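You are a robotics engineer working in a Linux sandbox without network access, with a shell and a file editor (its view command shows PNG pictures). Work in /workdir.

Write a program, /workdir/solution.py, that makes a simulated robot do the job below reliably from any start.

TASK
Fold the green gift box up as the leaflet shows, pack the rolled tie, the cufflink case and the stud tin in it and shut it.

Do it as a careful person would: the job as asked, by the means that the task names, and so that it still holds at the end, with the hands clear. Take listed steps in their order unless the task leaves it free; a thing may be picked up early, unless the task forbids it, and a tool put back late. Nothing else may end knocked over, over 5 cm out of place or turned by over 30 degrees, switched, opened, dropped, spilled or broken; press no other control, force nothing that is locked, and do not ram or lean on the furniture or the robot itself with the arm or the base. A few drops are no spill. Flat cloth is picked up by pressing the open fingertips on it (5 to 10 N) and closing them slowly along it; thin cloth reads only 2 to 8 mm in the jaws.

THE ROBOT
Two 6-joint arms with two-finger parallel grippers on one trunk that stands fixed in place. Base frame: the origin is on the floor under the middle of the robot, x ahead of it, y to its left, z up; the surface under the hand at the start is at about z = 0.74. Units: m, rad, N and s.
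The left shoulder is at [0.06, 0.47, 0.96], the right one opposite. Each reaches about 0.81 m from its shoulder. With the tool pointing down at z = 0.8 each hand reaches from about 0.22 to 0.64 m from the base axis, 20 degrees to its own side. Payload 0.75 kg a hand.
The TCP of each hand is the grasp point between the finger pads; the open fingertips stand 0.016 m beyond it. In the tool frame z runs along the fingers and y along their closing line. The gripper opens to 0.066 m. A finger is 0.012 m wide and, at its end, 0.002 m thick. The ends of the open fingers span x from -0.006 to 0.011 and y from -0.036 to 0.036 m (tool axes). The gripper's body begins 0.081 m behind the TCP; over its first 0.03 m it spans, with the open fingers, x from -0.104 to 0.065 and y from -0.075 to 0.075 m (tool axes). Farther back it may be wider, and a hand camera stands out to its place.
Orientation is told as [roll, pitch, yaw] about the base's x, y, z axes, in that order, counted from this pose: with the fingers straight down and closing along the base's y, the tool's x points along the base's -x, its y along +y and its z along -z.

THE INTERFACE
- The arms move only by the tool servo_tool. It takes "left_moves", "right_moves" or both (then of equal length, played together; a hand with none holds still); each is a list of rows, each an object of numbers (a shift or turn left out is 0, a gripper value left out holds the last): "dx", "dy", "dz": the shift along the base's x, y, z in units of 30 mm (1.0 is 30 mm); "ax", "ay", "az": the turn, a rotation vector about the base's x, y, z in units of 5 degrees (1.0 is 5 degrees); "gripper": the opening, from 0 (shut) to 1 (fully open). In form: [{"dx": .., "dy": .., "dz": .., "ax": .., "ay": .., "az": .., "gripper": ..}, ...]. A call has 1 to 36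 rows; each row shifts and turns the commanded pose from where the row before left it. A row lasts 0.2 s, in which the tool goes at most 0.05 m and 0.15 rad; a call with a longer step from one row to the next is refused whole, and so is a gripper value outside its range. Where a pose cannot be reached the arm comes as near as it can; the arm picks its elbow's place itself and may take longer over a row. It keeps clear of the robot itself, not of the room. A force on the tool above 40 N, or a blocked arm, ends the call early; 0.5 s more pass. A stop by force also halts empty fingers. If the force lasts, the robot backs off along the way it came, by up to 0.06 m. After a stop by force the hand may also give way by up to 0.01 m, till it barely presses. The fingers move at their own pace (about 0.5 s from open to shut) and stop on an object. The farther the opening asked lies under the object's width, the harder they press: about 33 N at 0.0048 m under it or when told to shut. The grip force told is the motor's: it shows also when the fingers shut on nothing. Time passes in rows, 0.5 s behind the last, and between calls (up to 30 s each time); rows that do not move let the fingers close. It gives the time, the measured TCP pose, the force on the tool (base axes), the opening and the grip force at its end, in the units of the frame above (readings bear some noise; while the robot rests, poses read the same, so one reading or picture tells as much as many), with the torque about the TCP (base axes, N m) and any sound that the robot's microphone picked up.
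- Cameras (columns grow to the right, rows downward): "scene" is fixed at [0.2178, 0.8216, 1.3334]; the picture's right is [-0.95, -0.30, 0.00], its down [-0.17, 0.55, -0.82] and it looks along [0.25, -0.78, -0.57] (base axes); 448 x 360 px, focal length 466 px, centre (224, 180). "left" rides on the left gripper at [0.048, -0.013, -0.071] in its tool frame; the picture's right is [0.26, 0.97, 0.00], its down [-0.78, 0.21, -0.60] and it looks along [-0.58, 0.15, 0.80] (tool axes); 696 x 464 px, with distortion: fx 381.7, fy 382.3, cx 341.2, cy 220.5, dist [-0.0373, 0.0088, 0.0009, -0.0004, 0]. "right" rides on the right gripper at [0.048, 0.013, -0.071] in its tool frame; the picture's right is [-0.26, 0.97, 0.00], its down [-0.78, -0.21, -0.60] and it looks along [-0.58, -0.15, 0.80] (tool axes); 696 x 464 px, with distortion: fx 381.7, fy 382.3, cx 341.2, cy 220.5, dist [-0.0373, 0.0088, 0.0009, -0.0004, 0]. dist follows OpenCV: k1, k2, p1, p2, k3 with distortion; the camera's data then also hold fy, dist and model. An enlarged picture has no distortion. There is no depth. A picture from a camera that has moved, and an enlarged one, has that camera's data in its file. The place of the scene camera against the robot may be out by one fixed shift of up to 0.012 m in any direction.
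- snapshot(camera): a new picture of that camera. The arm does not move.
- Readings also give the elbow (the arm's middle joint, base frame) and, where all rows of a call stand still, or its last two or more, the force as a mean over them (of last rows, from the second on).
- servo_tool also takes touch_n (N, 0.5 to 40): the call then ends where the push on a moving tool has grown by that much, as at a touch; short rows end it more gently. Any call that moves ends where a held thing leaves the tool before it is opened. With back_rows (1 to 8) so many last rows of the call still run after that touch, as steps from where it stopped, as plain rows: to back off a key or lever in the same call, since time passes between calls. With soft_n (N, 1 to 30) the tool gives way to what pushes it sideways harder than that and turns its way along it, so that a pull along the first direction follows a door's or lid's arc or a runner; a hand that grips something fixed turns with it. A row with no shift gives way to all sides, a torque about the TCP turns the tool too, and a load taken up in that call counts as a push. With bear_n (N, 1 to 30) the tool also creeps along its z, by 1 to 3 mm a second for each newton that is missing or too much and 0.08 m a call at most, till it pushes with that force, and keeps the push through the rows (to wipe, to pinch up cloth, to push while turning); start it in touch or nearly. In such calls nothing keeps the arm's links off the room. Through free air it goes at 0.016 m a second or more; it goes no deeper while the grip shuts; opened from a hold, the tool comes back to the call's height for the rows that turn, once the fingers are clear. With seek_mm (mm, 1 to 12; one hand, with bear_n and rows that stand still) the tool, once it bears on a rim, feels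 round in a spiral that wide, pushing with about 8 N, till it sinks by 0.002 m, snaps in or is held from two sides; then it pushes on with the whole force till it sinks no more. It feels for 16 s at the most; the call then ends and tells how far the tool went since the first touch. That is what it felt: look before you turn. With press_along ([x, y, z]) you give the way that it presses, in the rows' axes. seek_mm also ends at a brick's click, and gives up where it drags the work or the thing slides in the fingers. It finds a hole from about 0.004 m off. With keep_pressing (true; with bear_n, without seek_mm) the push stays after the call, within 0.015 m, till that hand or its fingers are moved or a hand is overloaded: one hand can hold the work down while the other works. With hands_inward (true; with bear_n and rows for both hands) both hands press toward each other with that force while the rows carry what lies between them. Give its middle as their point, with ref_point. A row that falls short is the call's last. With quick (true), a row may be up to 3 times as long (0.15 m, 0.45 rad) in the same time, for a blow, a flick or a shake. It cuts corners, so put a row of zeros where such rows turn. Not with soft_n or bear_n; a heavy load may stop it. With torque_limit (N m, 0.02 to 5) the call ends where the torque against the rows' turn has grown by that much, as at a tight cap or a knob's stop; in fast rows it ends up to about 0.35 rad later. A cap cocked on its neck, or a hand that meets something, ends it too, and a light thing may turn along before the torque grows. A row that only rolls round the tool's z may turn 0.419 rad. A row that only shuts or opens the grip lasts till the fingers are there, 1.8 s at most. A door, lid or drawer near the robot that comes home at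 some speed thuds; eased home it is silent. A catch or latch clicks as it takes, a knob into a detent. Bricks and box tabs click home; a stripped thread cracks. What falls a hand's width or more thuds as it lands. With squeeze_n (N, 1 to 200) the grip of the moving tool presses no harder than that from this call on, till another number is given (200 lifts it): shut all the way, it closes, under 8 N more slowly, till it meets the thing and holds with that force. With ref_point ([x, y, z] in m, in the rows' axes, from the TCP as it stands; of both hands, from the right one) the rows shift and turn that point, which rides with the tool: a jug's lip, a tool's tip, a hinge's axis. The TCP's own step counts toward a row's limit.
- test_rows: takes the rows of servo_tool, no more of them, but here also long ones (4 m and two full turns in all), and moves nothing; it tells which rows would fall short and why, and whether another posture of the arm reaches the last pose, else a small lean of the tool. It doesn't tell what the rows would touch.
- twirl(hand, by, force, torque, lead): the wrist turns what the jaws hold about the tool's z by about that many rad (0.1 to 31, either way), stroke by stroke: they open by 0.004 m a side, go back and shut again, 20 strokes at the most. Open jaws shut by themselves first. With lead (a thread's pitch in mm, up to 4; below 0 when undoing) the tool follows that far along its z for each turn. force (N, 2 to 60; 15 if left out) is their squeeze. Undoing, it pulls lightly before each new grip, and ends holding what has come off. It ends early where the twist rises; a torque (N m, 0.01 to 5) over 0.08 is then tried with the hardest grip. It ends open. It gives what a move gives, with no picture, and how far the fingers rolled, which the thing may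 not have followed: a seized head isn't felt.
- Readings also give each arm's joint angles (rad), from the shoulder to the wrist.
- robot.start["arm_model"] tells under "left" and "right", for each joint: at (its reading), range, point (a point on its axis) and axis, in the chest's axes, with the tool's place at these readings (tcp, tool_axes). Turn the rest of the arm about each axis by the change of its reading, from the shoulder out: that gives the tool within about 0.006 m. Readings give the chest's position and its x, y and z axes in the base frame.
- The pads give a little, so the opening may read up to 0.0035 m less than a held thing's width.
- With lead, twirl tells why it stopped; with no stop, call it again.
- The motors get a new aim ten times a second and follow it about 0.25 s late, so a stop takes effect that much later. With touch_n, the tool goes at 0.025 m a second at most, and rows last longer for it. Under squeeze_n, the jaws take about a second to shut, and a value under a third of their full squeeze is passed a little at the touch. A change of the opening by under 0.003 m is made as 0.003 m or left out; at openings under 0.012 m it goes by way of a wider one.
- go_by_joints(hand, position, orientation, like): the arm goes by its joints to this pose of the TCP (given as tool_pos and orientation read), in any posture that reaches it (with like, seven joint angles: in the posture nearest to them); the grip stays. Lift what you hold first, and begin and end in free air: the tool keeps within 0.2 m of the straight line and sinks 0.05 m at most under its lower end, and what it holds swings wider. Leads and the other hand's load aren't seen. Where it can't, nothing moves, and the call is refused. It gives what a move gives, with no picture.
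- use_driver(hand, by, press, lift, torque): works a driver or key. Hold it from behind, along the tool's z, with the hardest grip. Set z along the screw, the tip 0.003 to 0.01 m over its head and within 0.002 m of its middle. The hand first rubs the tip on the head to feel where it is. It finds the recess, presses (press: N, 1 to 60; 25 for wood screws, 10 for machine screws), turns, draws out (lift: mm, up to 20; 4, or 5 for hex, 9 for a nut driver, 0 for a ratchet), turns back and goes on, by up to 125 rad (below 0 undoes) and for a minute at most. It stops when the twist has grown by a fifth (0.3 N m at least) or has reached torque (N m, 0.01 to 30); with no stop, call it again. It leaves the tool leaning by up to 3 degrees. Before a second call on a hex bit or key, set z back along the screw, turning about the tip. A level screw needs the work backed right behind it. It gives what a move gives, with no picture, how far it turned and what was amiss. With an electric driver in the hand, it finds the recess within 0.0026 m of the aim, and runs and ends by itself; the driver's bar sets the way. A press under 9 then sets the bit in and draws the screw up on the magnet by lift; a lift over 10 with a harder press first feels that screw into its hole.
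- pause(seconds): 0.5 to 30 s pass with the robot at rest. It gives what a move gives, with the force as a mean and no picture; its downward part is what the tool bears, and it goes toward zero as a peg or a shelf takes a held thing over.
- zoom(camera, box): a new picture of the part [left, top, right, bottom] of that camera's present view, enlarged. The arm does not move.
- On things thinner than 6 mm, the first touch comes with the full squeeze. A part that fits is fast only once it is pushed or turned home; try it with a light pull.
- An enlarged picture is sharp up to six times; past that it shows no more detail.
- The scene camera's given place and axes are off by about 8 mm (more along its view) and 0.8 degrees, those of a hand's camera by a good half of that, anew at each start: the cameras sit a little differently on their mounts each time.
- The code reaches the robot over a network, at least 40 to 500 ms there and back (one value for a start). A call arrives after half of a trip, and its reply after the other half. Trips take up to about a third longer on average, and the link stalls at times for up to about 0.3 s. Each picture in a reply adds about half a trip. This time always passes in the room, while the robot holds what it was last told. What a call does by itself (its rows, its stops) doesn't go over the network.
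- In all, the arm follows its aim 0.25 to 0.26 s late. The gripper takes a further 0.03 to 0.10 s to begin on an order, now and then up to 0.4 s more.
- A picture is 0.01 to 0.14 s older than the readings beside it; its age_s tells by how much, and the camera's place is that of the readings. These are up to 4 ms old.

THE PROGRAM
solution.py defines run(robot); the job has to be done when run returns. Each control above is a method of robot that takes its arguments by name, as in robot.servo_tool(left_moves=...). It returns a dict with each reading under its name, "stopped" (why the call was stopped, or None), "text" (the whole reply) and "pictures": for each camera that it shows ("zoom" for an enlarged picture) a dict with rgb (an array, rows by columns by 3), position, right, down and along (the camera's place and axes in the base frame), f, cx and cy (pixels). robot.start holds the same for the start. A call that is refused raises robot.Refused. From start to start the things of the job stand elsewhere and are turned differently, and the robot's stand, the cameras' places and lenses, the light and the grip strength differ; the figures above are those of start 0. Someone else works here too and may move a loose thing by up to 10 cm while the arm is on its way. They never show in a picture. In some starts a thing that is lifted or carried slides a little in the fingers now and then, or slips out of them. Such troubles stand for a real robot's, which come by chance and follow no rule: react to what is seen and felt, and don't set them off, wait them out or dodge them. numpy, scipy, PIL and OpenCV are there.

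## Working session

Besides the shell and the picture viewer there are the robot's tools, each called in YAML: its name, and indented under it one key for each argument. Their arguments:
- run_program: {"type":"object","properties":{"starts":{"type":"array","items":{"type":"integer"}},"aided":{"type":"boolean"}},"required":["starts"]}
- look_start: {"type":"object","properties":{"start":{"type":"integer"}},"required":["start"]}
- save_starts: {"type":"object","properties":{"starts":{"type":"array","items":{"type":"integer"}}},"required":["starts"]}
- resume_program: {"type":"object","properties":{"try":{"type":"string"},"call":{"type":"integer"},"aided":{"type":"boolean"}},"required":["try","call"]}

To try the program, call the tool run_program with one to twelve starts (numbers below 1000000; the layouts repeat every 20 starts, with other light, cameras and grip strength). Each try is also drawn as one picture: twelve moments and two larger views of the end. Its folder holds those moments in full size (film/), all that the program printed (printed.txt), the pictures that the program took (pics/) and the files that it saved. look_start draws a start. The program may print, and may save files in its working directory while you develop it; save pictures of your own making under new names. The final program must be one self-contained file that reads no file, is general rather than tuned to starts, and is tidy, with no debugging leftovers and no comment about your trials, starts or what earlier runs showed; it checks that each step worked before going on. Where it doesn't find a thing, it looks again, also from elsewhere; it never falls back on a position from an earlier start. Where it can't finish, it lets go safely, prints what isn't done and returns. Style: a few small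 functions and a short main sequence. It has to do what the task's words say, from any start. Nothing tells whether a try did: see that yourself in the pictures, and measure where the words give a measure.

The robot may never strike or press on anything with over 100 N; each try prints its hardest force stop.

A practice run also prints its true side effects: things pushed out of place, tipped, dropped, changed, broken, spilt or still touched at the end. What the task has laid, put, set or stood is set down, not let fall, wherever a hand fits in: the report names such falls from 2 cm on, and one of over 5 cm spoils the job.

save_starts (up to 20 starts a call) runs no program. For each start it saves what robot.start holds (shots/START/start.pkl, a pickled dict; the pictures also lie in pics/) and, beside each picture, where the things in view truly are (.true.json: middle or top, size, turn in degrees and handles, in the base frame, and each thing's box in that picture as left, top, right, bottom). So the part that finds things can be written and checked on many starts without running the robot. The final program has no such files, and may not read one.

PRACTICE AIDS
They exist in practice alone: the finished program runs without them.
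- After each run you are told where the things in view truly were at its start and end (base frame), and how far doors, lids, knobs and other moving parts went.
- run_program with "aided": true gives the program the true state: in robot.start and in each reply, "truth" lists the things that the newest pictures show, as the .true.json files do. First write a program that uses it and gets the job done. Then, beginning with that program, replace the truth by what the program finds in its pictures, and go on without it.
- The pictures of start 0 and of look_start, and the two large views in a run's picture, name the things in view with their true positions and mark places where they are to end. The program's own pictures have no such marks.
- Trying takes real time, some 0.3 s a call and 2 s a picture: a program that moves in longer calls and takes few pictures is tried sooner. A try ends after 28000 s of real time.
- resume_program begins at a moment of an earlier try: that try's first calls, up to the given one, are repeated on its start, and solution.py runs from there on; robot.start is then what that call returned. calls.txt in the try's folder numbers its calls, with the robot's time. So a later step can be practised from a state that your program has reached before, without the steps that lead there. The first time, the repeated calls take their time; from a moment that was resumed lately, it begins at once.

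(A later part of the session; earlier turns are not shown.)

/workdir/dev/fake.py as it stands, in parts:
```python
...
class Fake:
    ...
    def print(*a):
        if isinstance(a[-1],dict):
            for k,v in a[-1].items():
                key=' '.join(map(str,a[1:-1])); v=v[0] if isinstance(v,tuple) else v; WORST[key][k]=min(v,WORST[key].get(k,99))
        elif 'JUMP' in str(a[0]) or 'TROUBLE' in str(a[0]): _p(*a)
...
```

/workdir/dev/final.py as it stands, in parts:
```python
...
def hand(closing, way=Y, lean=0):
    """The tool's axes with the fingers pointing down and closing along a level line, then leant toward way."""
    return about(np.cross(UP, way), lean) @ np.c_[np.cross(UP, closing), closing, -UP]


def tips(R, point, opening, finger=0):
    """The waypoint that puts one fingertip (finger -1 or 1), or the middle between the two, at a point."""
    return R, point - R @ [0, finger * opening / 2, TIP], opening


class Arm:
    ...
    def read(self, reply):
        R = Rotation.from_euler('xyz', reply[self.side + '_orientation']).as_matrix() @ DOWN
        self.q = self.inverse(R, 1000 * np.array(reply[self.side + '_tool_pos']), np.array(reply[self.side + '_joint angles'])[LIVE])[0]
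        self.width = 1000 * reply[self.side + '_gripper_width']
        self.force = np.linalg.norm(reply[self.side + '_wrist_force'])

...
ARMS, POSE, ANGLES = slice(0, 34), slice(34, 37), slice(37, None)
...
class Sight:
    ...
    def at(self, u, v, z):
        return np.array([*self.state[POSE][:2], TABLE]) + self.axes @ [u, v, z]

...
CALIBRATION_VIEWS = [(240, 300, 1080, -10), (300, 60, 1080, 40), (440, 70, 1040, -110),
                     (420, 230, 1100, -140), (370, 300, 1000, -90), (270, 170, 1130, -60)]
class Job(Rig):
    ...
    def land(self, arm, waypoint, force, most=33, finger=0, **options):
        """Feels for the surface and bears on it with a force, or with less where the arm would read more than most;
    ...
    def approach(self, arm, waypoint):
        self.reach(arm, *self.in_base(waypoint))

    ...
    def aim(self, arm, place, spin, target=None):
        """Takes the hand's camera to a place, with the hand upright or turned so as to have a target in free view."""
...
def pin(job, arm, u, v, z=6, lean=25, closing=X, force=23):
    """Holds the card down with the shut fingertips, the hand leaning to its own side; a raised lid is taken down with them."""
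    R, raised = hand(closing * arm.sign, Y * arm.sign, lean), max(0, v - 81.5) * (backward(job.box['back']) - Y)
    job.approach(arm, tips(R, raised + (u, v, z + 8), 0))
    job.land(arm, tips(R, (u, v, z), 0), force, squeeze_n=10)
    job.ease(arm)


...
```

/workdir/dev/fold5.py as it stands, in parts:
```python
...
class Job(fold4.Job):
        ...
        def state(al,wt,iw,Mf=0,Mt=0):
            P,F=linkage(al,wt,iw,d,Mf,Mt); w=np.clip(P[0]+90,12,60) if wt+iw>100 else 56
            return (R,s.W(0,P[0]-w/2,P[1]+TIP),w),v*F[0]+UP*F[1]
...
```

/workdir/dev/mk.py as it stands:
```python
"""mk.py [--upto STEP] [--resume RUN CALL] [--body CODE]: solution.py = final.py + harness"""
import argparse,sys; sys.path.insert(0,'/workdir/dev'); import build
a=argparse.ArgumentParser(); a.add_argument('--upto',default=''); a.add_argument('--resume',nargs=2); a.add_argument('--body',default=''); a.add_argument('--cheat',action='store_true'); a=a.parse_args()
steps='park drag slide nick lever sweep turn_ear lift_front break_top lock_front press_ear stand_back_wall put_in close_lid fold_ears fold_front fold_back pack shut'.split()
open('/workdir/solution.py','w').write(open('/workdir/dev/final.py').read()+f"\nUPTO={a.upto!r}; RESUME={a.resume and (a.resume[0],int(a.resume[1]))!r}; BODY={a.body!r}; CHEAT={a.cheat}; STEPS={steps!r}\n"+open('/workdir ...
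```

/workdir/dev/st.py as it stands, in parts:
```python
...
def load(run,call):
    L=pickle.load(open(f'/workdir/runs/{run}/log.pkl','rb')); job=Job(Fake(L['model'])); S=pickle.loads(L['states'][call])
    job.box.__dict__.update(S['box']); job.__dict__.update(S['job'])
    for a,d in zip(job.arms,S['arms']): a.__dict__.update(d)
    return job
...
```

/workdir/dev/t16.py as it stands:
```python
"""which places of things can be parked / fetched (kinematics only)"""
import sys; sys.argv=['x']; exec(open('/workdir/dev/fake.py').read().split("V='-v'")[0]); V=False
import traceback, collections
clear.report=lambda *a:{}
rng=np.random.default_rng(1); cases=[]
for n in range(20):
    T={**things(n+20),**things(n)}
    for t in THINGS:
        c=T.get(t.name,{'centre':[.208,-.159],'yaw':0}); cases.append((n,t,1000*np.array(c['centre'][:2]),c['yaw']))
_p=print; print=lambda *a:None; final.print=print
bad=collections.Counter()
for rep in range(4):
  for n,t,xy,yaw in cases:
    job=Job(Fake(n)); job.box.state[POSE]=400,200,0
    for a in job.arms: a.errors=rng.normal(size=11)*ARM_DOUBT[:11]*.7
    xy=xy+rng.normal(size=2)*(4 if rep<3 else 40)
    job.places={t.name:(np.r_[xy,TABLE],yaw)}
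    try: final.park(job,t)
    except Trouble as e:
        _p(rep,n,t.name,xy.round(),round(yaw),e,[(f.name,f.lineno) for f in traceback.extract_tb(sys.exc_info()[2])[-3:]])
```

resume_program:
  try: "077_start51"
  call: 472
  aided: true

```text
start 51: the program ran to its end; ended at 1079 s after 49 calls; force stops 0; side effects: none; picture: runs/079_start51/film.png
truly, at the start (base frame, m): green gift box middle [0.262, 0.065, 0.741], turned -1.0 degrees; rolled tie middle [0.438, -0.127, 0.757], turned 5.0 degrees; green gift box inside top [0.262, 0.067, 0.743], turned -1.0 degrees; cufflink case middle [0.336, -0.206, 0.753], turned -22.0 degrees; stud tin middle [0.425, -0.255, 0.751], turned 128.0 degrees; green gift box back wall middle [0.264, 0.171, 0.741], turned to -0.0 degrees (shut 90.0, open 0.0); green gift box right side middle [0.377, 0.063, 0.741], turned to 0.0 degrees (shut 90.0, open 0.0); green gift box front wall middle [0.26, -0.041, 0.741], turned to -0.0 degrees (shut 90.0, open 0.0); green gift box right back ear middle [0.379, 0.168, 0.741], turned to 0.0 degrees (shut 90.0, open 0.0); green gift box wall top middle [0.259, -0.068, 0.741], turned to -0.0 degrees (shut 90.0, open 0.0); green gift box right front ear middle [0.375, -0.044, 0.741], turned to -0.0 degrees (shut 90.0, open 0.0); green gift box inner wall middle [0.259, -0.095, 0.741], turned to 0.0 degrees (shut 90.0, open 0.0); green gift box lid middle [0.265, 0.271, 0.741], turned to 0.0 degrees (shut 90.0, open 0.0); green gift box right lid wing middle [0.371, 0.273, 0.741], turned to 0.0 degrees (shut 90.0, open 0.0); green gift box left lid wing middle [0.16, 0.276, 0.741], turned to 0.0 degrees (shut 90.0, open 0.0); box leaflet middle [0.626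, 0.1, 0.873], turned -102.0 degrees
truly, at the end (base frame, m): green gift box middle [0.335, 0.005, 0.742], turned -1.0 degrees; rolled tie middle [0.55, -0.282, 0.757], turned -40.0 degrees; green gift box inside top [0.335, 0.007, 0.743], turned -1.0 degrees; cufflink case middle [0.341, -0.287, 0.753], turned 1.0 degrees; stud tin middle [0.425, -0.255, 0.751], turned 128.0 degrees; green gift box wall top middle [0.334, -0.074, 0.79], turned to 83.4 degrees (shut 90.0, open 0.0); green gift box left front ear middle [0.271, -0.073, 0.766], turned to 89.6 degrees (shut 90.0, open 0.0); green gift box front wall middle [0.334, -0.077, 0.766], turned to 89.4 degrees (shut 90.0, open 0.0); green gift box inner wall middle [0.334, -0.07, 0.767], turned to 95.7 degrees (shut 90.0, open 0.0); green gift box right back ear middle [0.401, 0.087, 0.766], turned to 80.1 degrees (shut 90.0, open 0.0); green gift box right front ear middle [0.397, -0.074, 0.766], turned to 89.6 degrees (shut 90.0, open 0.0); green gift box right lid wing middle [0.442, 0.213, 0.742], turned to 0.1 degrees (shut 90.0, open 0.0); green gift box left side middle [0.243, 0.006, 0.766], turned to 88.8 degrees (shut 90.0, open 0.0); green gift box lid middle [0.336, 0.211, 0.742], turned to -0.3 degrees (shut 90.0, open 0.0); green gift box lid flap middle [0.337, 0.307, 0.742], turned to 0.1 degrees (shut 90.0, open 0.0); green gift box back wall middle [0.336, 0.111, 0.742], turned to 0.2 degrees (shut 90.0, open 0.0)
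truly, parts that move: green gift box back wall turns from 90 (shut) to 0 (open) degrees: -0 at the start, -1.7 to 9.2 on the way, 0.2 at the end; green gift box right side turns from 90 (shut) to 0 (open) degrees: 0 at the start, 0 to 149.4 on the way, 88.8 at the end; green gift box front wall turns from 90 (shut) to 0 (open) degrees: -0 at the start, -2 to 92 on the way, 89.4 at the end; green gift box right back ear turns from 90 (shut) to 0 (open) degrees: 0 at the start, -35.5 to 152.7 on the way, 80.1 at the end; green gift box wall top turns from 90 (shut) to 0 (open) degrees: -0 at the start, -0.2 to 95.1 on the way, 83.4 at the end; green gift box right front ear turns from 90 (shut) to 0 (open) degrees: -0 at the start, -35.6 to 151.7 on the way, 89.6 at the end; green gift box inner wall turns from 90 (shut) to 0 (open) degrees: 0 at the start, -0.1 to 109.1 on the way, 95.7 at the end; green gift box lid turns from 90 (shut) to 0 (open) degrees: 0 at the start, -0.6 to 3.7 on the way, -0.3 at the end
```

```bash
cd /workdir; for d in runs/076_* runs/077_* runs/072_* runs/073_*; do echo -n "$d: "; grep END $d/out.txt | grep -o ' F=.*I=[0-9]*' | tr '\n' ' '; grep END $d/out.txt | grep -o ' B=.*fl=[0-9]*' | tr '\n' ' '; echo; done; sed -n 24,44p runs/079_start51/fine.txt | cut -c1-200
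```

```text
runs/076_start24:  F=90 T=80 I=99  B=88 L=95 w-=94 w+=91 fl=85 
runs/076_start27:  F=90 T=80 I=99  B=87 L=93 w-=90 w+=90 fl=86 
runs/076_start32:  F=90 T=80 I=98  B=88 L=94 w-=92 w+=90 fl=86 
runs/076_start36:  F=90 T=79 I=100  B=88 L=95 w-=92 w+=92 fl=85 
runs/076_start37:  F=89 T=84 I=95  B=88 L=94 w-=91 w+=91 fl=85 
runs/076_start38:  F=89 T=85 I=94  B=88 L=94 w-=91 w+=91 fl=85 
runs/076_start39:  F=90 T=82 I=97  B=87 L=94 w-=91 w+=91 fl=86 
runs/076_start40:  F=89 T=88 I=91  B=88 L=94 w-=92 w+=91 fl=85 
runs/076_start41:  F=90 T=81 I=98  B=88 L=95 w-=91 w+=91 fl=85 
runs/076_start42:  F=90 T=80 I=99  B=88 L=94 w-=92 w+=91 fl=86 
runs/076_start43:  F=90 T=80 I=99  B=88 L=94 w-=92 w+=91 fl=85 
runs/076_start46:  F=90 T=80 I=99  B=88 L=94 w-=91 w+=90 fl=86 
runs/077_start36:  F=90 T=78 I=101  B=88 L=94 w-=93 w+=96 fl=86 
runs/077_start37:  F=9 T=116 I=68 
runs/077_start39:  F=89 T=83 I=96  B=88 L=95 w-=92 w+=94 fl=85 
runs/077_start44:  F=90 T=79 I=100  B=88 L=95 w-=93 w+=95 fl=85 
runs/077_start45: 
runs/077_start46:  F=89 T=88 I=92  B=88 L=94 w-=92 w+=94 fl=86 
runs/077_start47:  F=90 T=81 I=98  B=88 L=94 w-=94 w+=96 fl=86 
runs/077_start51:  F=11 T=132 I=50 
runs/072_start20:  F=89 T=87 I=92  B=88 L=95 w-=91 w+=91 fl=85 
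runs/072_start21:  F=89 T=92 I=87  B=88 L=95 w-=89 w+=90 fl=85 
runs/072_start22:  F=89 T=94 I=85  B=87 L=93 w-=92 w+=90 fl=87 
runs/072_start23:  F=90 T=79 I=100  B=88 L=95 w-=90 w+=91 fl=85 
runs/072_start31:  F=89 T=84 I=96 
runs/072_start32:  F=90 T=83 I=96  B=88 L=95 w-=90 w+=91 fl=85 
runs/073_start24:  F=90 T=79 I=100  B=30 w-=93 w+=91 fl=57 
runs/073_start25:  F=89 T=87 I=92  B=87 L=93 w-=91 w+=91 fl=86 
runs/073_start26:  F=89 T=85 I=94  B=88 L=94 w-=92 w+=91 fl=86 
runs/073_start27: 
runs/073_start28:  F=90 T=79 I=100  B=88 L=95 w-=93 w+=91 fl=85 
runs/073_start29:  F=89 T=87 I=92  B=88 L=94 w-=91 w+=90 fl=86 
runs/073_start30:  F=89 T=91 I=89  B=88 L=95 w-=93 w+=91 fl=85 
runs/073_start31:  F=89 T=88 I=91  B=88 L=95 w-=92 w+=91 fl=85 
runs/073_start32: 
runs/073_start33:  F=89 T=90 I=89  B=87 L=93 w-=91 w+=91 fl=86 
runs/073_start34:  F=89 T=86 I=93  B=88 L=95 w-=90 w+=91 fl=85 
runs/073_start35:  F=89 T=90 I=89  B=88 L=95 w-=90 w+=91 fl=85 
   494 r [ -2.9 -94.   10.7] [ -2.7 -64.6  10.8] w 29.4 F [ 3.  14.9 12.9] | [335.   5.  -1.] s-=90 s+=90 fe-=90 fe+=90 be-=81 be+=80 F=89 T=93 I=67 w-=1
   495 r [ -3.3 -87.5  12.1] [ -3.3 -65.1  12.4] w 22.4 F [-0.4  3.8 -0.4] | [335.   5.  -1.] s-=90 s+=90 fe-=90 fe+=90 be-=81 be+=80 F=89 T=93 I=68 w-=1
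   496 r [ -3.7 -88.5  14.6] [ -3.5 -66.5  12.3] w 22.1 F [-7.3 -7.4  4. ] | [335.   5.  -1.] s-=89 s+=89 fe-=90 fe+=90 be-=81 be+=80 F=89 T=89 I=74 w-=1
   497 r [ -3.6 -87.5  13.2] [ -3.4 -71.8  13.2] w 15.7 F [-7.8 -3.8  4.5] | [335.   5.  -1.] s-=89 s+=89 fe-=90 fe+=90 be-=81 be+=80 F=89 T=76 I=94 w-=1
   498 r [ -3.1 -88.   14.3] [ -3.  -76.9  12.8] w 11.2 F [-10.6  -9.4   7.8] | [335.   5.  -1.] s-=88 s+=88 fe-=91 fe+=91 be-=81 be+=80 F=90 T=69 I=109 w-=1
   499 r [ -2.8 -87.4  12.3] [ -2.8 -78.8  12.3] w 8.6 F [-11.3  -8.6   8.5] | [335.   5.  -1.] s-=89 s+=89 fe-=90 fe+=90 be-=81 be+=80 F=90 T=76 I=105 w-=1
   500 r [ -2.7 -87.4  12.3] [ -2.6 -78.8  12.3] w 8.6 F [-11.2  -7.9   8.9] | [335.   5.  -1.] s-=89 s+=89 fe-=90 fe+=90 be-=81 be+=80 F=90 T=76 I=104 w-=1
   501 r [ -2.6 -87.3  12.2] [ -2.5 -78.7  12.2] w 8.6 F [-9.9 -7.7  9. ] | [335.   5.  -1.] s-=89 s+=89 fe-=90 fe+=90 be-=81 be+=80 F=90 T=76 I=104 w-=1
   502 r [ -2.5 -87.2  12.2] [ -2.5 -78.6  12.2] w 8.6 F [-9.7 -6.9  9.4] | [335.   5.  -1.] s-=89 s+=89 fe-=90 fe+=90 be-=81 be+=80 F=90 T=76 I=104 w-=1
   503 r [ -2.9 -88.3   2.4] [ -2.8 -78.1   2.4] w 10.2 F [-0.8  6.2 19.5] | [335.   5.  -1.] s-=89 s+=89 fe-=90 fe+=90 be-=81 be+=80 F=90 T=81 I=100 w-=1 heard: click, click
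  .. call 503 right  heard: click, click
   504 r [ -1.9 -88.2   4.6] [ -1.9 -78.3   4.5] w 9.9 F [-5.   2.1 -7.2] | [335.   5.  -1.] s-=89 s+=89 fe-=90 fe+=90 be-=81 be+=80 F=90 T=81 I=100 w-=1
   505 r [   3.8 -102.6    5.3] [  4.  -72.5   4.8] w 30.1 F [ 0.4  1.1 -4.1] | [335.   5.  -1.] s-=89 s+=89 fe-=90 fe+=90 be-=81 be+=80 F=90 T=80 I=99 w-=1
   506 r [   7.  -109.2  105.7] [  7.4 -79.1 104.7] w 30.1 F [-2.1 -1.  -7. ] | [335.   5.  -1.] s-=89 s+=89 fe-=90 fe+=90 be-=81 be+=80 F=90 T=80 I=99 w-=1
   507 r [ -2.  -78.9 115.8] [ -2.  -78.9 115.8] w 0.0 F [ 0.2 -0.5 -5. ] | [335.   5.  -1.] s-=89 s+=89 fe-=90 fe+=90 be-=81 be+=80 F=90 T=80 I=99 w-=1
   508 r [ -1.1 -84.7  61.5] [ -1.1 -84.7  61.5] w 0.0 F [1.9 2.2 4.8] | [335.   5.  -1.] s-=89 s+=89 fe-=90 fe+=90 be-=81 be+=80 F=90 T=80 I=99 w-=1
   509 r [  0.7 -82.1  51. ] [  0.7 -82.1  51. ] w 0.0 F [ -9.9 -16.    8.9] | [335.   5.  -1.] s-=89 s+=89 fe-=91 fe+=91 be-=81 be+=80 F=91 T=80 I=99 w-=1
   510 r [  0.6 -82.   50.8] [  0.6 -82.   50.8] w 0.0 F [ 7.5  9.8 24.1] | [335.   5.  -1.] s-=89 s+=89 fe-=91 fe+=91 be-=81 be+=80 F=90 T=80 I=98 w-=1
   511 r [  0.6 -82.7  50.8] [  0.6 -82.7  50.8] w 0.0 F [ 2.9  3.2 28. ] | [335.   5.  -1.] s-=89 s+=89 fe-=90 fe+=90 be-=81 be+=80 F=89 T=82 I=97 w-=1
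   512 l [-4.1 60.1  8.3] [-4.1 60.1  8.3] w 0.0 F [ 4.3 -4.6 -4.7] | [335.   5.  -1.] s-=89 s+=89 fe-=90 fe+=90 be-=81 be+=80 F=89 T=83 I=96 w-=1
   513 l [ -6.8  63.9 110.9] [ -6.8  63.9 110.9] w 0.0 F [-1.1  0.8 -6.3] | [335.   5.  -1.] s-=89 s+=89 fe-=90 fe+=90 be-=81 be+=80 F=89 T=83 I=96 w-=1
```

```bash
cd /workdir; grep -n "def lock_front" -A 36 dev/src_076/i_walls.py | tail -18; for s in 27 39 40; do echo == $s; awk '/^lock_front/{f=1} f{print} /^fold_back|^press_ear/{exit}' runs/076_start$s/fine.txt | grep -E ' w 0.0 | w [89]\.' | grep ' r \[' | tail -9 | cut -c1-200; done; for s in 36 44 46; do echo == $s; awk '/^lock_front/{f=1} f{print} /^fold_back|^press_ear/{exit}' runs/077_start$s/fine.txt | grep -E ' w 0.0 | w [89]\.' | grep ' r \[' | tail -9 | cut -c1-200; done
```

```text
110-    job.clasp(arm, 30, squeeze_n=30)
111-    job.stand_aside(job.left)
112-    for u in 0, -48, 48:
113-        if u == 0 or job.clicks < clicks + 2:
114-            job.approach(arm, tips(hand(-X), (u, -78, 58), 0))
115-            job.land(arm, tips(hand(-X), (u, -78, 52), 0), 23, squeeze_n=10)
116-    job.look()
117-    if box['front'] > 80 and job.clicks > clicks:
118-        for name, angle in LOCKED.items():
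119-            box[name] = angle
120-        box.fixed |= set(LOCKED)
121-
122-
123-def fold_front(job):
124-    box = job.box
125-    job.persist('raise the front wall', lambda: box['front'] + box['top'] > 30, lambda: lift_front(job))
126-    job.persist('bend the wall top', lambda: box['top'] > 34, lambda: break_top(job))
127-    job.persist('lock the inner wall', lambda: 'front' in box.fixed, lambda: lock_front(job), tries=3)
== 27
   696 r [ -1.6 -82.   32.2] [ -1.5 -73.1  32.2] w 8.9 F [ 9.5 10.  -4.2] | [378. -79.  -2.] s-=90 s+=90 fe-=90 fe+=90 be-=77 be+=75 F=90 T=80 I=100 w-=91 w+=95 fl=11
   707 r [  0.6 140.2 106.6] [  0.6 140.2 106.6] w 0.0 F [ -8.4 -11.5   2.2] | [378. -79.  -2.] s-=90 s+=90 fe-=90 fe+=90 be-=77 be+=75 F=90 T=80 I=99 w-=91 w+=95 fl=11
   708 r [  4.5 143.   15.6] [  4.5 143.   15.6] w 0.0 F [-4.7 -5.1  4.5] | [378. -79.  -2.] s-=90 s+=90 fe-=90 fe+=90 be-=77 be+=75 F=90 T=80 I=99 w-=91 w+=95 fl=11
   709 r [  4.6 140.9   8.3] [  4.6 140.9   8.3] w 0.0 F [-7.3 -8.1 12.7] | [378. -79.  -2.] s-=90 s+=90 fe-=90 fe+=90 be-=77 be+=75 F=90 T=80 I=99 w-=91 w+=95 fl=11
   710 r [  5.4 140.2   8.2] [  5.4 140.2   8.2] w 0.0 F [12.5 18.2 18.3] | [377. -79.  -2.] s-=90 s+=90 fe-=90 fe+=90 be-=77 be+=75 F=90 T=80 I=99 w-=91 w+=95 fl=11
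   711 r [  5.2 140.9   8.1] [  5.2 140.9   8.1] w 0.0 F [14.4 19.3 22.6] | [377. -80.  -2.] s-=90 s+=90 fe-=90 fe+=90 be-=77 be+=75 F=90 T=80 I=99 w-=91 w+=95 fl=11
   712 r [  5.  140.6   8.2] [  5.  140.6   8.2] w 0.0 F [ 3.4  5.8 18.7] | [377. -80.  -2.] s-=90 s+=90 fe-=90 fe+=90 be-=77 be+=75 F=90 T=80 I=99 w-=91 w+=95 fl=11
   725 r [  2.7 140.1   8.6] [  2.7 140.1   8.6] w 0.0 F [ 4.9  8.7 -4.8] | [376. -82.  -3.] s-=90 s+=90 fe-=90 fe+=90 be-=77 be+=75 F=90 T=80 I=99 w-=91 w+=95 fl=52
   726 r [  2.9 136.6 106. ] [  2.9 136.6 106. ] w 0.0 F [-2.4 -1.6 -5.8] | [375. -83.  -3.] s-=90 s+=90 fe-=90 fe+=90 be-=77 be+=75 F=90 T=80 I=99 w-=91 w+=95 fl=52
== 39
   1131 r [ 12.9 143.5 103.9] [ 12.9 143.5 103.9] w 0.0 F [-0.7 -1.4 -5.5] | [377. -81.  -2.] s-=91 s+=91 fe-=90 fe+=90 be-=81 be+=76 F=90 T=82 I=97 w-=91 w+=94
   1162 r [ -7.2 138.  114.1] [ -7.2 138.  114.1] w 0.0 F [ -6.3 -11.7   2. ] | [376. -86.  -2.] s-=91 s+=91 fe-=90 fe+=90 be-=80 be+=76 F=90 T=82 I=97 w-=91 w+=94 fl=11
   1163 r [ -6.  144.4  12.2] [ -6.  144.4  12.2] w 0.0 F [-6.4 -8.2  5.5] | [376. -86.  -2.] s-=91 s+=91 fe-=90 fe+=90 be-=80 be+=76 F=90 T=82 I=97 w-=91 w+=94 fl=11
   1164 r [ -6.4 144.3   7.8] [ -6.4 144.3   7.8] w 0.0 F [-6.4 -9.3  9.7] | [378. -84.  -2.] s-=91 s+=91 fe-=90 fe+=90 be-=80 be+=76 F=90 T=82 I=97 w-=91 w+=94 fl=11
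   1165 r [ -5.9 144.9   6.8] [ -5.9 144.9   6.8] w 0.0 F [ 7.6 12.7 14.6] | [377. -85.  -2.] s-=91 s+=91 fe-=90 fe+=90 be-=80 be+=76 F=90 T=82 I=97 w-=91 w+=94 fl=11
   1166 r [ -6.4 144.4   6.8] [ -6.4 144.4   6.8] w 0.0 F [13.6 21.  22.4] | [377. -85.  -2.] s-=91 s+=91 fe-=90 fe+=90 be-=80 be+=76 F=90 T=82 I=97 w-=91 w+=94 fl=11
   1167 r [ -6.4 145.    7. ] [ -6.4 145.    7. ] w 0.0 F [ 3.9 11.  17.7] | [377. -86.  -2.] s-=91 s+=91 fe-=90 fe+=90 be-=80 be+=76 F=90 T=82 I=97 w-=91 w+=94 fl=11
   1180 r [ -2.6 148.7  12.6] [ -2.6 148.7  12.6] w 0.0 F [-4.6 -5.3 -1.5] | [376. -88.  -2.] s-=91 s+=91 fe-=90 fe+=90 be-=80 be+=76 F=90 T=82 I=97 w-=91 w+=94 fl=50
   1181 r [ -6.2 142.4 107.2] [ -6.2 142.4 107.2] w 0.0 F [-1.4 -1.2 -6.3] | [376. -88.  -2.] s-=91 s+=91 fe-=90 fe+=90 be-=80 be+=76 F=90 T=82 I=97 w-=91 w+=94 fl=50
== 40
   679 r [ 21.2 142.9 103.1] [ 21.2 142.9 103.1] w 0.0 F [-2.  -0.8 -6. ] | [379. -71.  -1.] s-=92 s+=91 fe-=90 fe+=90 be-=80 be+=76 F=89 T=88 I=91 w-=93 w+=96
   710 r [ -2.7 137.  111.1] [ -2.7 137.  111.1] w 0.0 F [ -7.6 -10.4   2.6] | [377. -72.   0.] s-=90 s+=91 fe-=90 fe+=90 be-=80 be+=76 F=89 T=88 I=91 w-=93 w+=96 fl=12
   711 r [ -0.7 140.8  13.5] [ -0.7 140.8  13.5] w 0.0 F [ -7.4 -10.3   4.7] | [377. -72.   0.] s-=90 s+=91 fe-=90 fe+=90 be-=80 be+=76 F=89 T=88 I=91 w-=93 w+=96 fl=12
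   712 r [  0.3 142.2   8.8] [  0.3 142.2   8.8] w 0.0 F [ -7.1 -10.   12.7] | [377. -71.   0.] s-=90 s+=91 fe-=90 fe+=90 be-=80 be+=76 F=89 T=88 I=91 w-=93 w+=96 fl=12
   713 r [ -0.2 142.7   8.3] [ -0.2 142.7   8.3] w 0.0 F [ 9.4 12.4 18. ] | [377. -72.   0.] s-=90 s+=91 fe-=90 fe+=90 be-=80 be+=76 F=89 T=88 I=91 w-=93 w+=96 fl=12
   714 r [ -0.4 142.5   8.1] [ -0.4 142.5   8.1] w 0.0 F [11.1 17.7 26.2] | [377. -72.   0.] s-=90 s+=91 fe-=90 fe+=90 be-=80 be+=76 F=89 T=88 I=91 w-=93 w+=96 fl=12
   715 r [  0.1 141.9   8.3] [  0.1 141.9   8.3] w 0.0 F [ 3.5  5.9 21.4] | [376. -72.   0.] s-=90 s+=91 fe-=90 fe+=90 be-=80 be+=76 F=89 T=88 I=91 w-=93 w+=96 fl=12
   728 r [ -0.2 142.    9. ] [ -0.2 142.    9. ] w 0.0 F [ 7.5  7.2 -3.9] | [377. -72.   0.] s-=90 s+=91 fe-=90 fe+=90 be-=80 be+=76 F=89 T=88 I=91 w-=93 w+=96 fl=54
   729 r [ -4.9 139.4 104.6] [ -4.9 139.4 104.6] w 0.0 F [-1.3  0.8 -6.2] | [376. -73.   0.] s-=90 s+=91 fe-=90 fe+=90 be-=80 be+=76 F=89 T=88 I=91 w-=93 w+=96 fl=54
== 36
   464 r [ -7.9 -83.1   1.9] [ -8.  -73.9   1.9] w 9.2 F [ 4.1  6.9 14.8] | [333.   8.   0.] s-=90 s+=89 fe-=90 fe+=90 be-=78 be+=81 F=90 T=75 I=105 w-=1
   465 r [ -7.1 -83.5   6. ] [ -7.2 -74.5   5.9] w 9.0 F [ 2.1  5.5 -8.4] | [333.   8.   0.] s-=90 s+=89 fe-=90 fe+=90 be-=78 be+=81 F=90 T=75 I=105 B=1 w-=1 tilt 1
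   468 r [ -3.9 -78.9 115.3] [ -3.9 -78.9 115.3] w 0.0 F [ 9.3 13.2 -1.9] | [333.   8.   0.] s-=89 s+=89 fe-=90 fe+=90 be-=78 be+=81 F=90 T=75 I=104 w-=1
   469 r [  0.4 -82.2  62.9] [  0.4 -82.2  62.9] w 0.0 F [1.6 1.7 4.6] | [333.   8.   0.] s-=89 s+=89 fe-=90 fe+=90 be-=78 be+=81 F=90 T=75 I=104 w-=1
   470 r [  1.1 -80.   50.9] [  1.1 -80.   50.9] w 0.0 F [-4.7 -8.6  6.3] | [333.   8.   0.] s-=88 s+=88 fe-=90 fe+=90 be-=78 be+=81 F=90 T=75 I=104 w-=1
   471 r [  0.8 -80.2  50.3] [  0.8 -80.2  50.3] w 0.0 F [ 3.8  4.1 17.8] | [333.   8.   0.] s-=89 s+=89 fe-=90 fe+=90 be-=78 be+=81 F=89 T=80 I=99 w-=1 heard: click, click
   472 r [  0.8 -80.1  50.2] [  0.8 -80.1  50.2] w 0.0 F [ 7.6  7.1 28.8] | [333.   8.   0.] s-=89 s+=89 fe-=90 fe+=90 be-=78 be+=81 F=89 T=80 I=99 w-=1
   475 r [  2.7 -78.7  52.1] [  2.7 -78.7  52.1] w 0.0 F [-1.2 -1.5 -2.7] | [332.   8.   0.] s-=89 s+=89 fe-=90 fe+=90 be-=78 be+=81 F=90 T=80 I=99 w-=1
   476 r [  3.3 -79.  111. ] [  3.3 -79.  111. ] w 0.0 F [ 0.8 -0.9 -7.4] | [332.   8.   0.] s-=89 s+=89 fe-=90 fe+=90 be-=78 be+=81 F=90 T=80 I=99 w-=1
== 44
   496 r [ -1.1 -81.7   2.8] [ -1.2 -72.5   2.7] w 9.2 F [ 0.4  0.9 18.3] | [331.  -4.   3.] s-=89 s+=89 fe-=90 fe+=90 be-=80 be+=76 F=90 T=77 I=103 w-=1
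   497 r [ -1.5 -81.5   4.8] [ -1.6 -72.4   4.7] w 9.1 F [-1.3  1.8 -8.9] | [331.  -4.   3.] s-=89 s+=89 fe-=90 fe+=90 be-=80 be+=76 F=90 T=77 I=103 w-=1 tilt 1
   500 r [  2.4 -76.1 114.4] [  2.4 -76.1 114.4] w 0.0 F [10.  12.5 -1.7] | [331.  -4.   3.] s-=89 s+=89 fe-=90 fe+=90 be-=80 be+=76 F=90 T=77 I=102 w-=1
   501 r [  3.4 -78.2  60.8] [  3.4 -78.2  60.8] w 0.0 F [2.1 3.  3.3] | [331.  -3.   3.] s-=89 s+=89 fe-=90 fe+=90 be-=80 be+=76 F=90 T=77 I=102 w-=1
   502 r [  2.7 -78.3  50.9] [  2.7 -78.3  50.9] w 0.0 F [-1.8 -0.4 12.8] | [331.  -3.   3.] s-=89 s+=89 fe-=90 fe+=90 be-=80 be+=76 F=90 T=80 I=99 w-=1 heard: click, click
   503 r [  2.9 -78.3  50.8] [  2.9 -78.3  50.8] w 0.0 F [ 0.4 -0.5 23.7] | [331.  -3.   3.] s-=89 s+=89 fe-=91 fe+=91 be-=80 be+=76 F=90 T=80 I=99 w-=1
   504 r [  2.9 -79.2  51.3] [  2.9 -79.2  51.3] w 0.0 F [ 1.   3.  32.7] | [331.  -3.   3.] s-=89 s+=89 fe-=90 fe+=90 be-=80 be+=76 F=90 T=80 I=99 w-=1
   507 r [  4.  -77.9  51.5] [  4.  -77.9  51.5] w 0.0 F [-1.1 -1.2 -3.5] | [331.  -3.   3.] s-=89 s+=89 fe-=90 fe+=90 be-=80 be+=76 F=90 T=81 I=98 w-=1
   508 r [  2.3 -80.7 110.8] [  2.3 -80.7 110.8] w 0.0 F [-0.6 -0.2 -6.6] | [331.  -3.   3.] s-=89 s+=89 fe-=90 fe+=90 be-=80 be+=76 F=90 T=81 I=98 w-=1
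== 46
   479 r [ -0.5 -79.5   2.3] [ -0.6 -70.1   2.2] w 9.4 F [-1.1  2.3 16.5] | [334.  -1.   0.] s-=89 s+=88 fe-=90 fe+=90 be-=79 be+=81 F=90 T=74 I=106 w-=1
   480 r [ -1.4 -79.    5.3] [ -1.6 -69.7   5.1] w 9.4 F [ 0.2  3.2 -8.5] | [335.  -1.   0.] s-=89 s+=88 fe-=90 fe+=90 be-=79 be+=81 F=90 T=74 I=106 B=1 w-=1 tilt 1
   483 r [  6.  -72.1 114.5] [  6.  -72.1 114.5] w 0.0 F [ 8.8 11.3 -2.1] | [334.  -1.   0.] s-=88 s+=88 fe-=90 fe+=90 be-=79 be+=81 F=90 T=74 I=105 w-=1
   484 r [  6.2 -72.5  62.4] [  6.2 -72.5  62.4] w 0.0 F [0.6 0.9 4.4] | [334.  -1.   0.] s-=88 s+=88 fe-=90 fe+=90 be-=79 be+=81 F=90 T=74 I=105 w-=1
   485 r [  8.3 -69.3  49.9] [  8.3 -69.3  49.9] w 0.0 F [-5.5 -7.6  4.4] | [334.  -1.   0.] s-=88 s+=88 fe-=90 fe+=90 be-=79 be+=81 F=90 T=75 I=104 w-=1
   486 r [  8.5 -69.7  48.3] [  8.5 -69.7  48.3] w 0.0 F [ 5.2  6.5 19.6] | [334.  -1.   0.] s-=89 s+=89 fe-=90 fe+=90 be-=79 be+=81 F=90 T=88 I=93 w-=1 heard: click, click
   487 r [  8.5 -69.9  48.1] [  8.5 -69.9  48.1] w 0.0 F [ 8.  12.2 26.8] | [334.  -1.   0.] s-=89 s+=89 fe-=90 fe+=90 be-=79 be+=81 F=90 T=90 I=90 w-=1
   490 r [  9.6 -67.5  48.5] [  9.6 -67.5  48.5] w 0.0 F [ 2.6  3.2 -2.4] | [334.  -1.   0.] s-=90 s+=90 fe-=90 fe+=90 be-=79 be+=81 F=89 T=94 I=86 w-=1
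   491 r [  7.  -70.9 109.4] [  7.  -70.9 109.4] w 0.0 F [ 1.   0.7 -6.5] | [334.  -1.   0.] s-=90 s+=90 fe-=90 fe+=90 be-=79 be+=81 F=89 T=94 I=86 w-=1
```

```bash
cd /workdir; cat > /tmp/e.py <<'EOF'
import sys; sys.path.insert(0,'dev'); from ed import sub
sub('i','''            job.approach(arm, tips(hand(Y), (u, -77.5, 58), 0))
            job.land(arm, tips(hand(Y), (u, -77, 52), 0), 23, squeeze_n=10)
''','''            pin(job, arm, u, -70.5, z=51, lean=40, closing=-Y)
''')
EOF
python3 /tmp/e.py; python3 dev/fake.py 0 2>&1 | grep -E 'lock|TROU'; python3 dev/mk.py --resume 077_start51 472 --body 'fold_front(job)'
```

```text
(no output)
```

resume_program:
  try: "077_start51"
  call: 472
  aided: true

```text
start 51: the program ran to its end; ended at 1083 s after 50 calls; force stops 0; side effects: none; picture: runs/080_start51/film.png
truly, at the start (base frame, m): green gift box middle [0.262, 0.065, 0.741], turned -1.0 degrees; rolled tie middle [0.438, -0.127, 0.757], turned 5.0 degrees; green gift box inside top [0.262, 0.067, 0.743], turned -1.0 degrees; cufflink case middle [0.336, -0.206, 0.753], turned -22.0 degrees; stud tin middle [0.425, -0.255, 0.751], turned 128.0 degrees; green gift box back wall middle [0.264, 0.171, 0.741], turned to -0.0 degrees (shut 90.0, open 0.0); green gift box right side middle [0.377, 0.063, 0.741], turned to 0.0 degrees (shut 90.0, open 0.0); green gift box front wall middle [0.26, -0.041, 0.741], turned to -0.0 degrees (shut 90.0, open 0.0); green gift box right back ear middle [0.379, 0.168, 0.741], turned to 0.0 degrees (shut 90.0, open 0.0); green gift box wall top middle [0.259, -0.068, 0.741], turned to -0.0 degrees (shut 90.0, open 0.0); green gift box right front ear middle [0.375, -0.044, 0.741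], turned to -0.0 degrees (shut 90.0, open 0.0); green gift box inner wall middle [0.259, -0.095, 0.741], turned to 0.0 degrees (shut 90.0, open 0.0); green gift box lid middle [0.265, 0.271, 0.741], turned to 0.0 degrees (shut 90.0, open 0.0); green gift box right lid wing middle [0.371, 0.273, 0.741], turned to 0.0 degrees (shut 90.0, open 0.0); green gift box left lid wing middle [0.16, 0.276, 0.741], turned to 0.0 degrees (shut 90.0, open 0.0); box leaflet middle [0.626, 0.1, 0.873], turned -102.0 degrees
truly, at the end (base frame, m): green gift box middle [0.335, 0.004, 0.742], turned 0.0 degrees; rolled tie middle [0.55, -0.282, 0.757], turned -40.0 degrees; green gift box inside top [0.335, 0.005, 0.743], turned 0.0 degrees; cufflink case middle [0.341, -0.287, 0.753], turned 1.0 degrees; stud tin middle [0.425, -0.255, 0.751], turned 128.0 degrees; green gift box wall top middle [0.334, -0.075, 0.79], turned to 90.3 degrees (shut 90.0, open 0.0); green gift box left front ear middle [0.272, -0.074, 0.766], turned to 89.6 degrees (shut 90.0, open 0.0); green gift box front wall middle [0.334, -0.078, 0.766], turned to 89.4 degrees (shut 90.0, open 0.0); green gift box inner wall middle [0.334, -0.071, 0.766], turned to 88.8 degrees (shut 90.0, open 0.0); green gift box right front ear middle [0.397, -0.075, 0.766], turned to 89.6 degrees (shut 90.0, open 0.0); green gift box left side middle [0.243, 0.004, 0.766], turned to 89.2 degrees (shut 90.0, open 0.0); green gift box right back ear middle [0.4, 0.086, 0.766], turned to 80.1 degrees (shut 90.0, open 0.0); green gift box right lid wing middle [0.441, 0.212, 0.742], turned to 0.1 degrees (shut 90.0, open 0.0); green gift box lid middle [0.336, 0.21, 0.741], turned to 0.1 degrees (shut 90.0, open 0.0); green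 gift box lid flap middle [0.336, 0.306, 0.742], turned to 0.1 degrees (shut 90.0, open 0.0); green gift box back wall middle [0.335, 0.109, 0.742], turned to -0.1 degrees (shut 90.0, open 0.0)
truly, parts that move: green gift box back wall turns from 90 (shut) to 0 (open) degrees: -0 at the start, -0.6 to 0.5 on the way, -0.1 at the end; green gift box right side turns from 90 (shut) to 0 (open) degrees: 0 at the start, 0 to 91.2 on the way, 89.2 at the end; green gift box front wall turns from 90 (shut) to 0 (open) degrees: -0 at the start, -0 to 90.5 on the way, 89.4 at the end; green gift box right back ear turns from 90 (shut) to 0 (open) degrees: 0 at the start, 0 to 80.2 on the way, 80.1 at the end; green gift box wall top turns from 90 (shut) to 0 (open) degrees: -0 at the start, -0 to 97.4 on the way, 90.3 at the end; green gift box right front ear turns from 90 (shut) to 0 (open) degrees: -0 at the start, -0 to 98.7 on the way, 89.6 at the end; green gift box inner wall turns from 90 (shut) to 0 (open) degrees: 0 at the start, 0 to 105.6 on the way, 88.8 at the end; green gift box lid turns from 90 (shut) to 0 (open) degrees: 0 at the start, -0.6 to 0.1 on the way, 0.1 at the end
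```

```bash
cd /workdir; sed -n 26,48p runs/080_start51/fine.txt | cut -c1-200
```

```text
   496 r [ -4.6 -88.3  14.3] [ -4.4 -64.7  11.7] w 23.7 F [-8.1 -9.3  4.6] | [335.   4.  -1.] s-=89 s+=89 fe-=90 fe+=90 be-=81 be+=80 F=90 T=91 I=69 w-=1
   497 r [ -4.2 -87.7  12.7] [ -4.  -70.4  12.8] w 17.3 F [-10.2  -7.4   3.7] | [335.   4.  -1.] s-=89 s+=89 fe-=90 fe+=90 be-=81 be+=80 F=89 T=80 I=88 w-=1
   498 r [ -4.  -87.6  14.4] [ -3.8 -71.1  12.5] w 16.6 F [-10.3  -9.3   6.3] | [335.   4.  -1.] s-=88 s+=88 fe-=91 fe+=91 be-=81 be+=80 F=90 T=73 I=96 w-=1
   499 r [ -3.2 -86.8  12.4] [ -3.1 -78.2  12.4] w 8.6 F [-13.6  -9.2   9.2] | [335.   4.  -1.] s-=88 s+=88 fe-=90 fe+=90 be-=81 be+=80 F=90 T=75 I=106 w-=1
   500 r [ -4.3 -86.7  12.4] [ -4.1 -78.1  12.3] w 8.6 F [-12.3  -9.3   9. ] | [335.   4.   0.] s-=89 s+=89 fe-=90 fe+=90 be-=81 be+=80 F=90 T=75 I=105 w-=1
   501 r [ -4.1 -86.7  12.4] [ -3.9 -78.1  12.3] w 8.6 F [-12.4  -7.9   9.5] | [335.   4.   0.] s-=89 s+=89 fe-=90 fe+=90 be-=81 be+=80 F=90 T=75 I=105 w-=1
   502 r [ -3.9 -86.9  12.3] [ -3.7 -78.3  12.2] w 8.6 F [-11.3  -7.4   9.2] | [335.   4.   0.] s-=89 s+=89 fe-=90 fe+=90 be-=81 be+=80 F=90 T=75 I=105 w-=1
   503 r [ -3.6 -87.5   2.1] [ -3.3 -77.9   2. ] w 9.6 F [ 2.5 12.5 20.9] | [335.   4.   0.] s-=89 s+=89 fe-=90 fe+=90 be-=81 be+=80 F=90 T=81 I=100 w-=1 heard: click, click
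  .. call 503 right  heard: click, click
   504 r [ -2.7 -87.9   5. ] [ -2.5 -78.3   4.9] w 9.6 F [-4.2  1.2 -7.3] | [335.   4.   0.] s-=89 s+=89 fe-=90 fe+=90 be-=81 be+=80 F=90 T=81 I=100 w-=1 tilt 1
   505 r [   1.7 -100.9    5.6] [  2.5 -70.5   5.2] w 30.4 F [ 4.1  7.  -5.3] | [335.   4.   0.] s-=89 s+=89 fe-=90 fe+=90 be-=81 be+=80 F=90 T=80 I=98 w-=1
   506 r [   8.4 -109.8  105.5] [  9.3 -79.4 104.3] w 30.4 F [-1.7 -1.3 -5.8] | [335.   4.   0.] s-=89 s+=89 fe-=90 fe+=90 be-=81 be+=80 F=90 T=80 I=98 w-=1
   507 r [ -1.8 -71.6 121.8] [ -1.8 -71.6 121.8] w 0.0 F [ 8.9  9.1 -3.8] | [335.   4.   0.] s-=89 s+=89 fe-=90 fe+=90 be-=81 be+=80 F=90 T=80 I=98 w-=1
   508 r [ -4.1 -74.7  61.5] [ -4.1 -74.7  61.5] w 0.0 F [1.7 0.7 4.4] | [335.   4.   0.] s-=89 s+=89 fe-=90 fe+=90 be-=81 be+=80 F=90 T=80 I=98 w-=1
   509 r [ -2.2 -73.4  49.3] [ -2.2 -73.4  49.3] w 0.0 F [-8.4 -8.5  7.9] | [335.   4.   0.] s-=89 s+=89 fe-=90 fe+=90 be-=81 be+=80 F=90 T=80 I=98 w-=1
   510 r [ -2.3 -73.3  48.9] [ -2.3 -73.3  48.9] w 0.0 F [ 4.3  7.2 15.7] | [335.   4.   0.] s-=89 s+=89 fe-=90 fe+=90 be-=81 be+=80 F=89 T=82 I=97 w-=1
   511 r [ -2.5 -73.6  48.4] [ -2.5 -73.6  48.4] w 0.0 F [ 4.4 12.4 18.3] | [335.   4.   0.] s-=89 s+=89 fe-=90 fe+=90 be-=81 be+=80 F=89 T=85 I=94 w-=1
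   512 r [ -2.4 -73.5  48.3] [ -2.4 -73.5  48.3] w 0.0 F [ 2.7  6.2 15.3] | [335.   4.   0.] s-=89 s+=89 fe-=90 fe+=90 be-=81 be+=80 F=89 T=86 I=93 w-=1
   513 l [-2.2 57.8  9.3] [-2.2 57.8  9.3] w 0.0 F [ 6.6 -6.7 -4.4] | [335.   4.   0.] s-=89 s+=89 fe-=90 fe+=90 be-=81 be+=80 F=89 T=88 I=92 w-=1
   514 l [ -3.8  64.3 110.3] [ -3.8  64.3 110.3] w 0.0 F [-1.8  1.1 -6.8] | [335.   4.   0.] s-=89 s+=89 fe-=90 fe+=90 be-=81 be+=80 F=89 T=90 I=89 w-=1 tilt 1
   515 r [ -4.  -72.   49.8] [ -4.  -72.   49.8] w 0.0 F [-0.9 -1.  -4.7] | [335.   4.   0.] s-=89 s+=89 fe-=90 fe+=90 be-=81 be+=80 F=89 T=90 I=89 w-=1
   516 r [ -2.6 -72.8 116. ] [ -2.6 -72.8 116. ] w 0.0 F [-1.5  0.4 -6.5] | [335.   4.   0.] s-=89 s+=89 fe-=90 fe+=90 be-=81 be+=80 F=89 T=90 I=89 w-=1
   517 l [ 26.5 210.9 304.6] [ 91.3 198.7 304.9] w 65.9 F [-0.8  1.6 -6.9] | [335.   4.   0.] s-=89 s+=89 fe-=90 fe+=90 be-=81 be+=80 F=89 T=90 I=89 w-=1
```

```bash
cd /workdir; cat > /tmp/v.py <<'EOF'
import sys; sys.argv=['x']; exec(open('/workdir/dev/fake.py').read().split("V='-v'")[0]); V=False
P=np.load('dev/true_poses.npy')
clear.report=lambda *a:{}
for view in CALIBRATION_VIEWS+[(440,70,1020,-110),(440,80,1020,-110),(430,80,1040,-110),(430,90,1030,-110)]:
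    out=[]
    for n in range(20):
        job=Job(Fake(n)); job.box.state[POSE]=P[n]*[1000,1000,180/np.pi]; box=job.box
        for arm in job.arms:
            x,y,z,spin=view; shift=(box.at(0,50,0)[1]-50)/2
            job.aim(arm,np.array([x,y*arm.sign+shift,z]),spin*arm.sign,box.at(0,50+50*arm.sign,0))
            Q=np.degrees(arm.q); lo,hi=np.degrees(arm.range.T); out.append([*np.minimum(Q-lo,hi-Q),Q[2]])
    print(view,np.min(out,0))
EOF
python3 /tmp/v.py; python3 dev/t16.py
```

```text
(240, 300, 1080, -10) [132.3  71.2  51.4 121.7  38.3 158.5 111.7]
(300, 60, 1080, 40) [117.8  38.7  64.1 127.8  33.5  85.3  66.1]
(440, 70, 1040, -110) [119.3  18.7  36.1 135.2   0.   96.7  38.1]
(420, 230, 1100, -140) [125.8  45.   57.1 146.6  27.6  61.5  59.1]
(370, 300, 1000, -90) [135.2  52.2  57.9 135.1  40.2  91.3  91.7]
(270, 170, 1130, -60) [113.8  42.7  50.  153.1  17.3 160.9  52. ]
(440, 70, 1020, -110) [119.6  17.6  36.1 134.6   0.   95.8  38.1]
(440, 80, 1020, -110) [120.2  17.7  36.6 135.6   0.3  94.9  38.6]
(430, 80, 1040, -110) [118.9  19.9  36.3 136.    0.1  96.1  38.3]
(430, 90, 1030, -110) [119.7  20.8  36.4 136.6   0.1  95.3  38.4]
3 9 cufflink case [ 683. -111.] -97 the cufflink case is out of reach [('<module>', 18), ('g', 38), ('park', 863)]
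```

```bash
cd /workdir; cat > /tmp/e.py <<'EOF'
import sys; sys.path.insert(0,'dev'); from ed import sub
sub('b','''        The elbow stays bent, since a stretched arm reads its own friction as a great force."""''','''        The wrist keeps off its stop, and the elbow stays bent, since a stretched arm reads its own friction as a great force."""''',
'return q if q[2] > np.radians(elbow) else None','return q if q[2] > np.radians(elbow) and q[4] < self.range[4, 1] - 0.12 else None')
EOF
python3 /tmp/e.py; python3 /tmp/v.py | head -6; python3 dev/fake.py -r 0 1 2 3 4 5 6 7 8 9 10 11 12 13 2>&1 | cut -c1-200 | tail -32; python3 dev/mk.py; rm -rf dev/src_081; cp -r dev/src dev/src_081
```

```text
(240, 300, 1080, -10) [132.3  71.2  51.4 121.7  38.3 158.5 111.7]
(300, 60, 1080, 40) [117.8  38.7  64.1 127.8  33.5  85.3  66.1]
(440, 70, 1040, -110) [119.3  20.4  36.1 135.2   7.2  99.6  38.1]
(420, 230, 1100, -140) [125.8  45.   57.1 146.6  27.6  61.5  59.1]
(370, 300, 1000, -90) [135.2  52.2  57.9 135.1  40.2  91.3  91.7]
(270, 170, 1130, -60) [113.8  42.7  50.  153.1  17.3 160.9  52. ]
   JUMP right ['g', 'lever', 'work', 'follow'] [[  52.   22.  117.   26.   27.  -59.]
 [  51.   22.  120.   37.   23.  -71.]
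 [  49.   23.  122.   51.   20.  -87.]
 [  48.   24.  125.   68.   20. -104.]
 [  48.   24.  125.   68.   20. -104.]
 [  48.   24.  125.   68.   20. -104.]]
   JUMP right ['g', 'park', 'move_thing', 'follow'] [[ 23.  39.  91.  32.  20. -44.]
 [ 25.  39.  92.  22.  17. -29.]
 [ 26.  39.  93.   8.  16.  -9.]
 [ 28.  39.  93.  -8.  16.  12.]
 [ 27.  38.  95. -14.  15.  20.]
 [ 27.  37.  96. -21.  15.  28.]]
 {'llim4': 7, 'lelbow': 30, 'rlim4': 13}
park cufflink case {'rlim1': 1, 'r-leaf': -82}
nick {'r-plate': 4, 'llim5': 4, 'hands': 14, 'l-leaf': 23}
sweep side+ {'hands': 24}
sweep side- {'r-plate': 8, 'hands': 24, 'rlim5': 14, 'rlim1': 12}
turn_ear front ear+ {'rlim1': 5, 'r-leaf': 5, 'relbow': 32}
lever front {'llim1': 2, 'lelbow': 17}
lever wing- {'rlim1': 12, 'r-leaf': 3, 'l-plate': 12}
lever wing+ {'r-plate': 20, 'l-leaf': 4}
lever back {'r-plate': 12}
sweep wing+ {'hands': 15, 'l-leaf': 5, 'rlim1': 13, 'llim1': 14}
sweep wing- {'rlim1': 9, 'l-plate': 6, 'hands': 21, 'llim1': 9}
sweep flap {'hands': 14, 'rlim1': 11, 'llim1': 8}
put_in cufflink case {'rlim1': 6}
park stud tin {'rlim1': 7, 'r-leaf': 13, 'r-plate': 19}
lever flap {'r-plate': 22}
park rolled tie {'r-leaf': -105, 'rlim1': 2, 'relbow': 33}
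lever side- {'l-leaf': 20, 'r-plate': 24}
turn_ear back ear- {'l-plate': 16}
turn_ear back ear+ {'llim1': 7}
```

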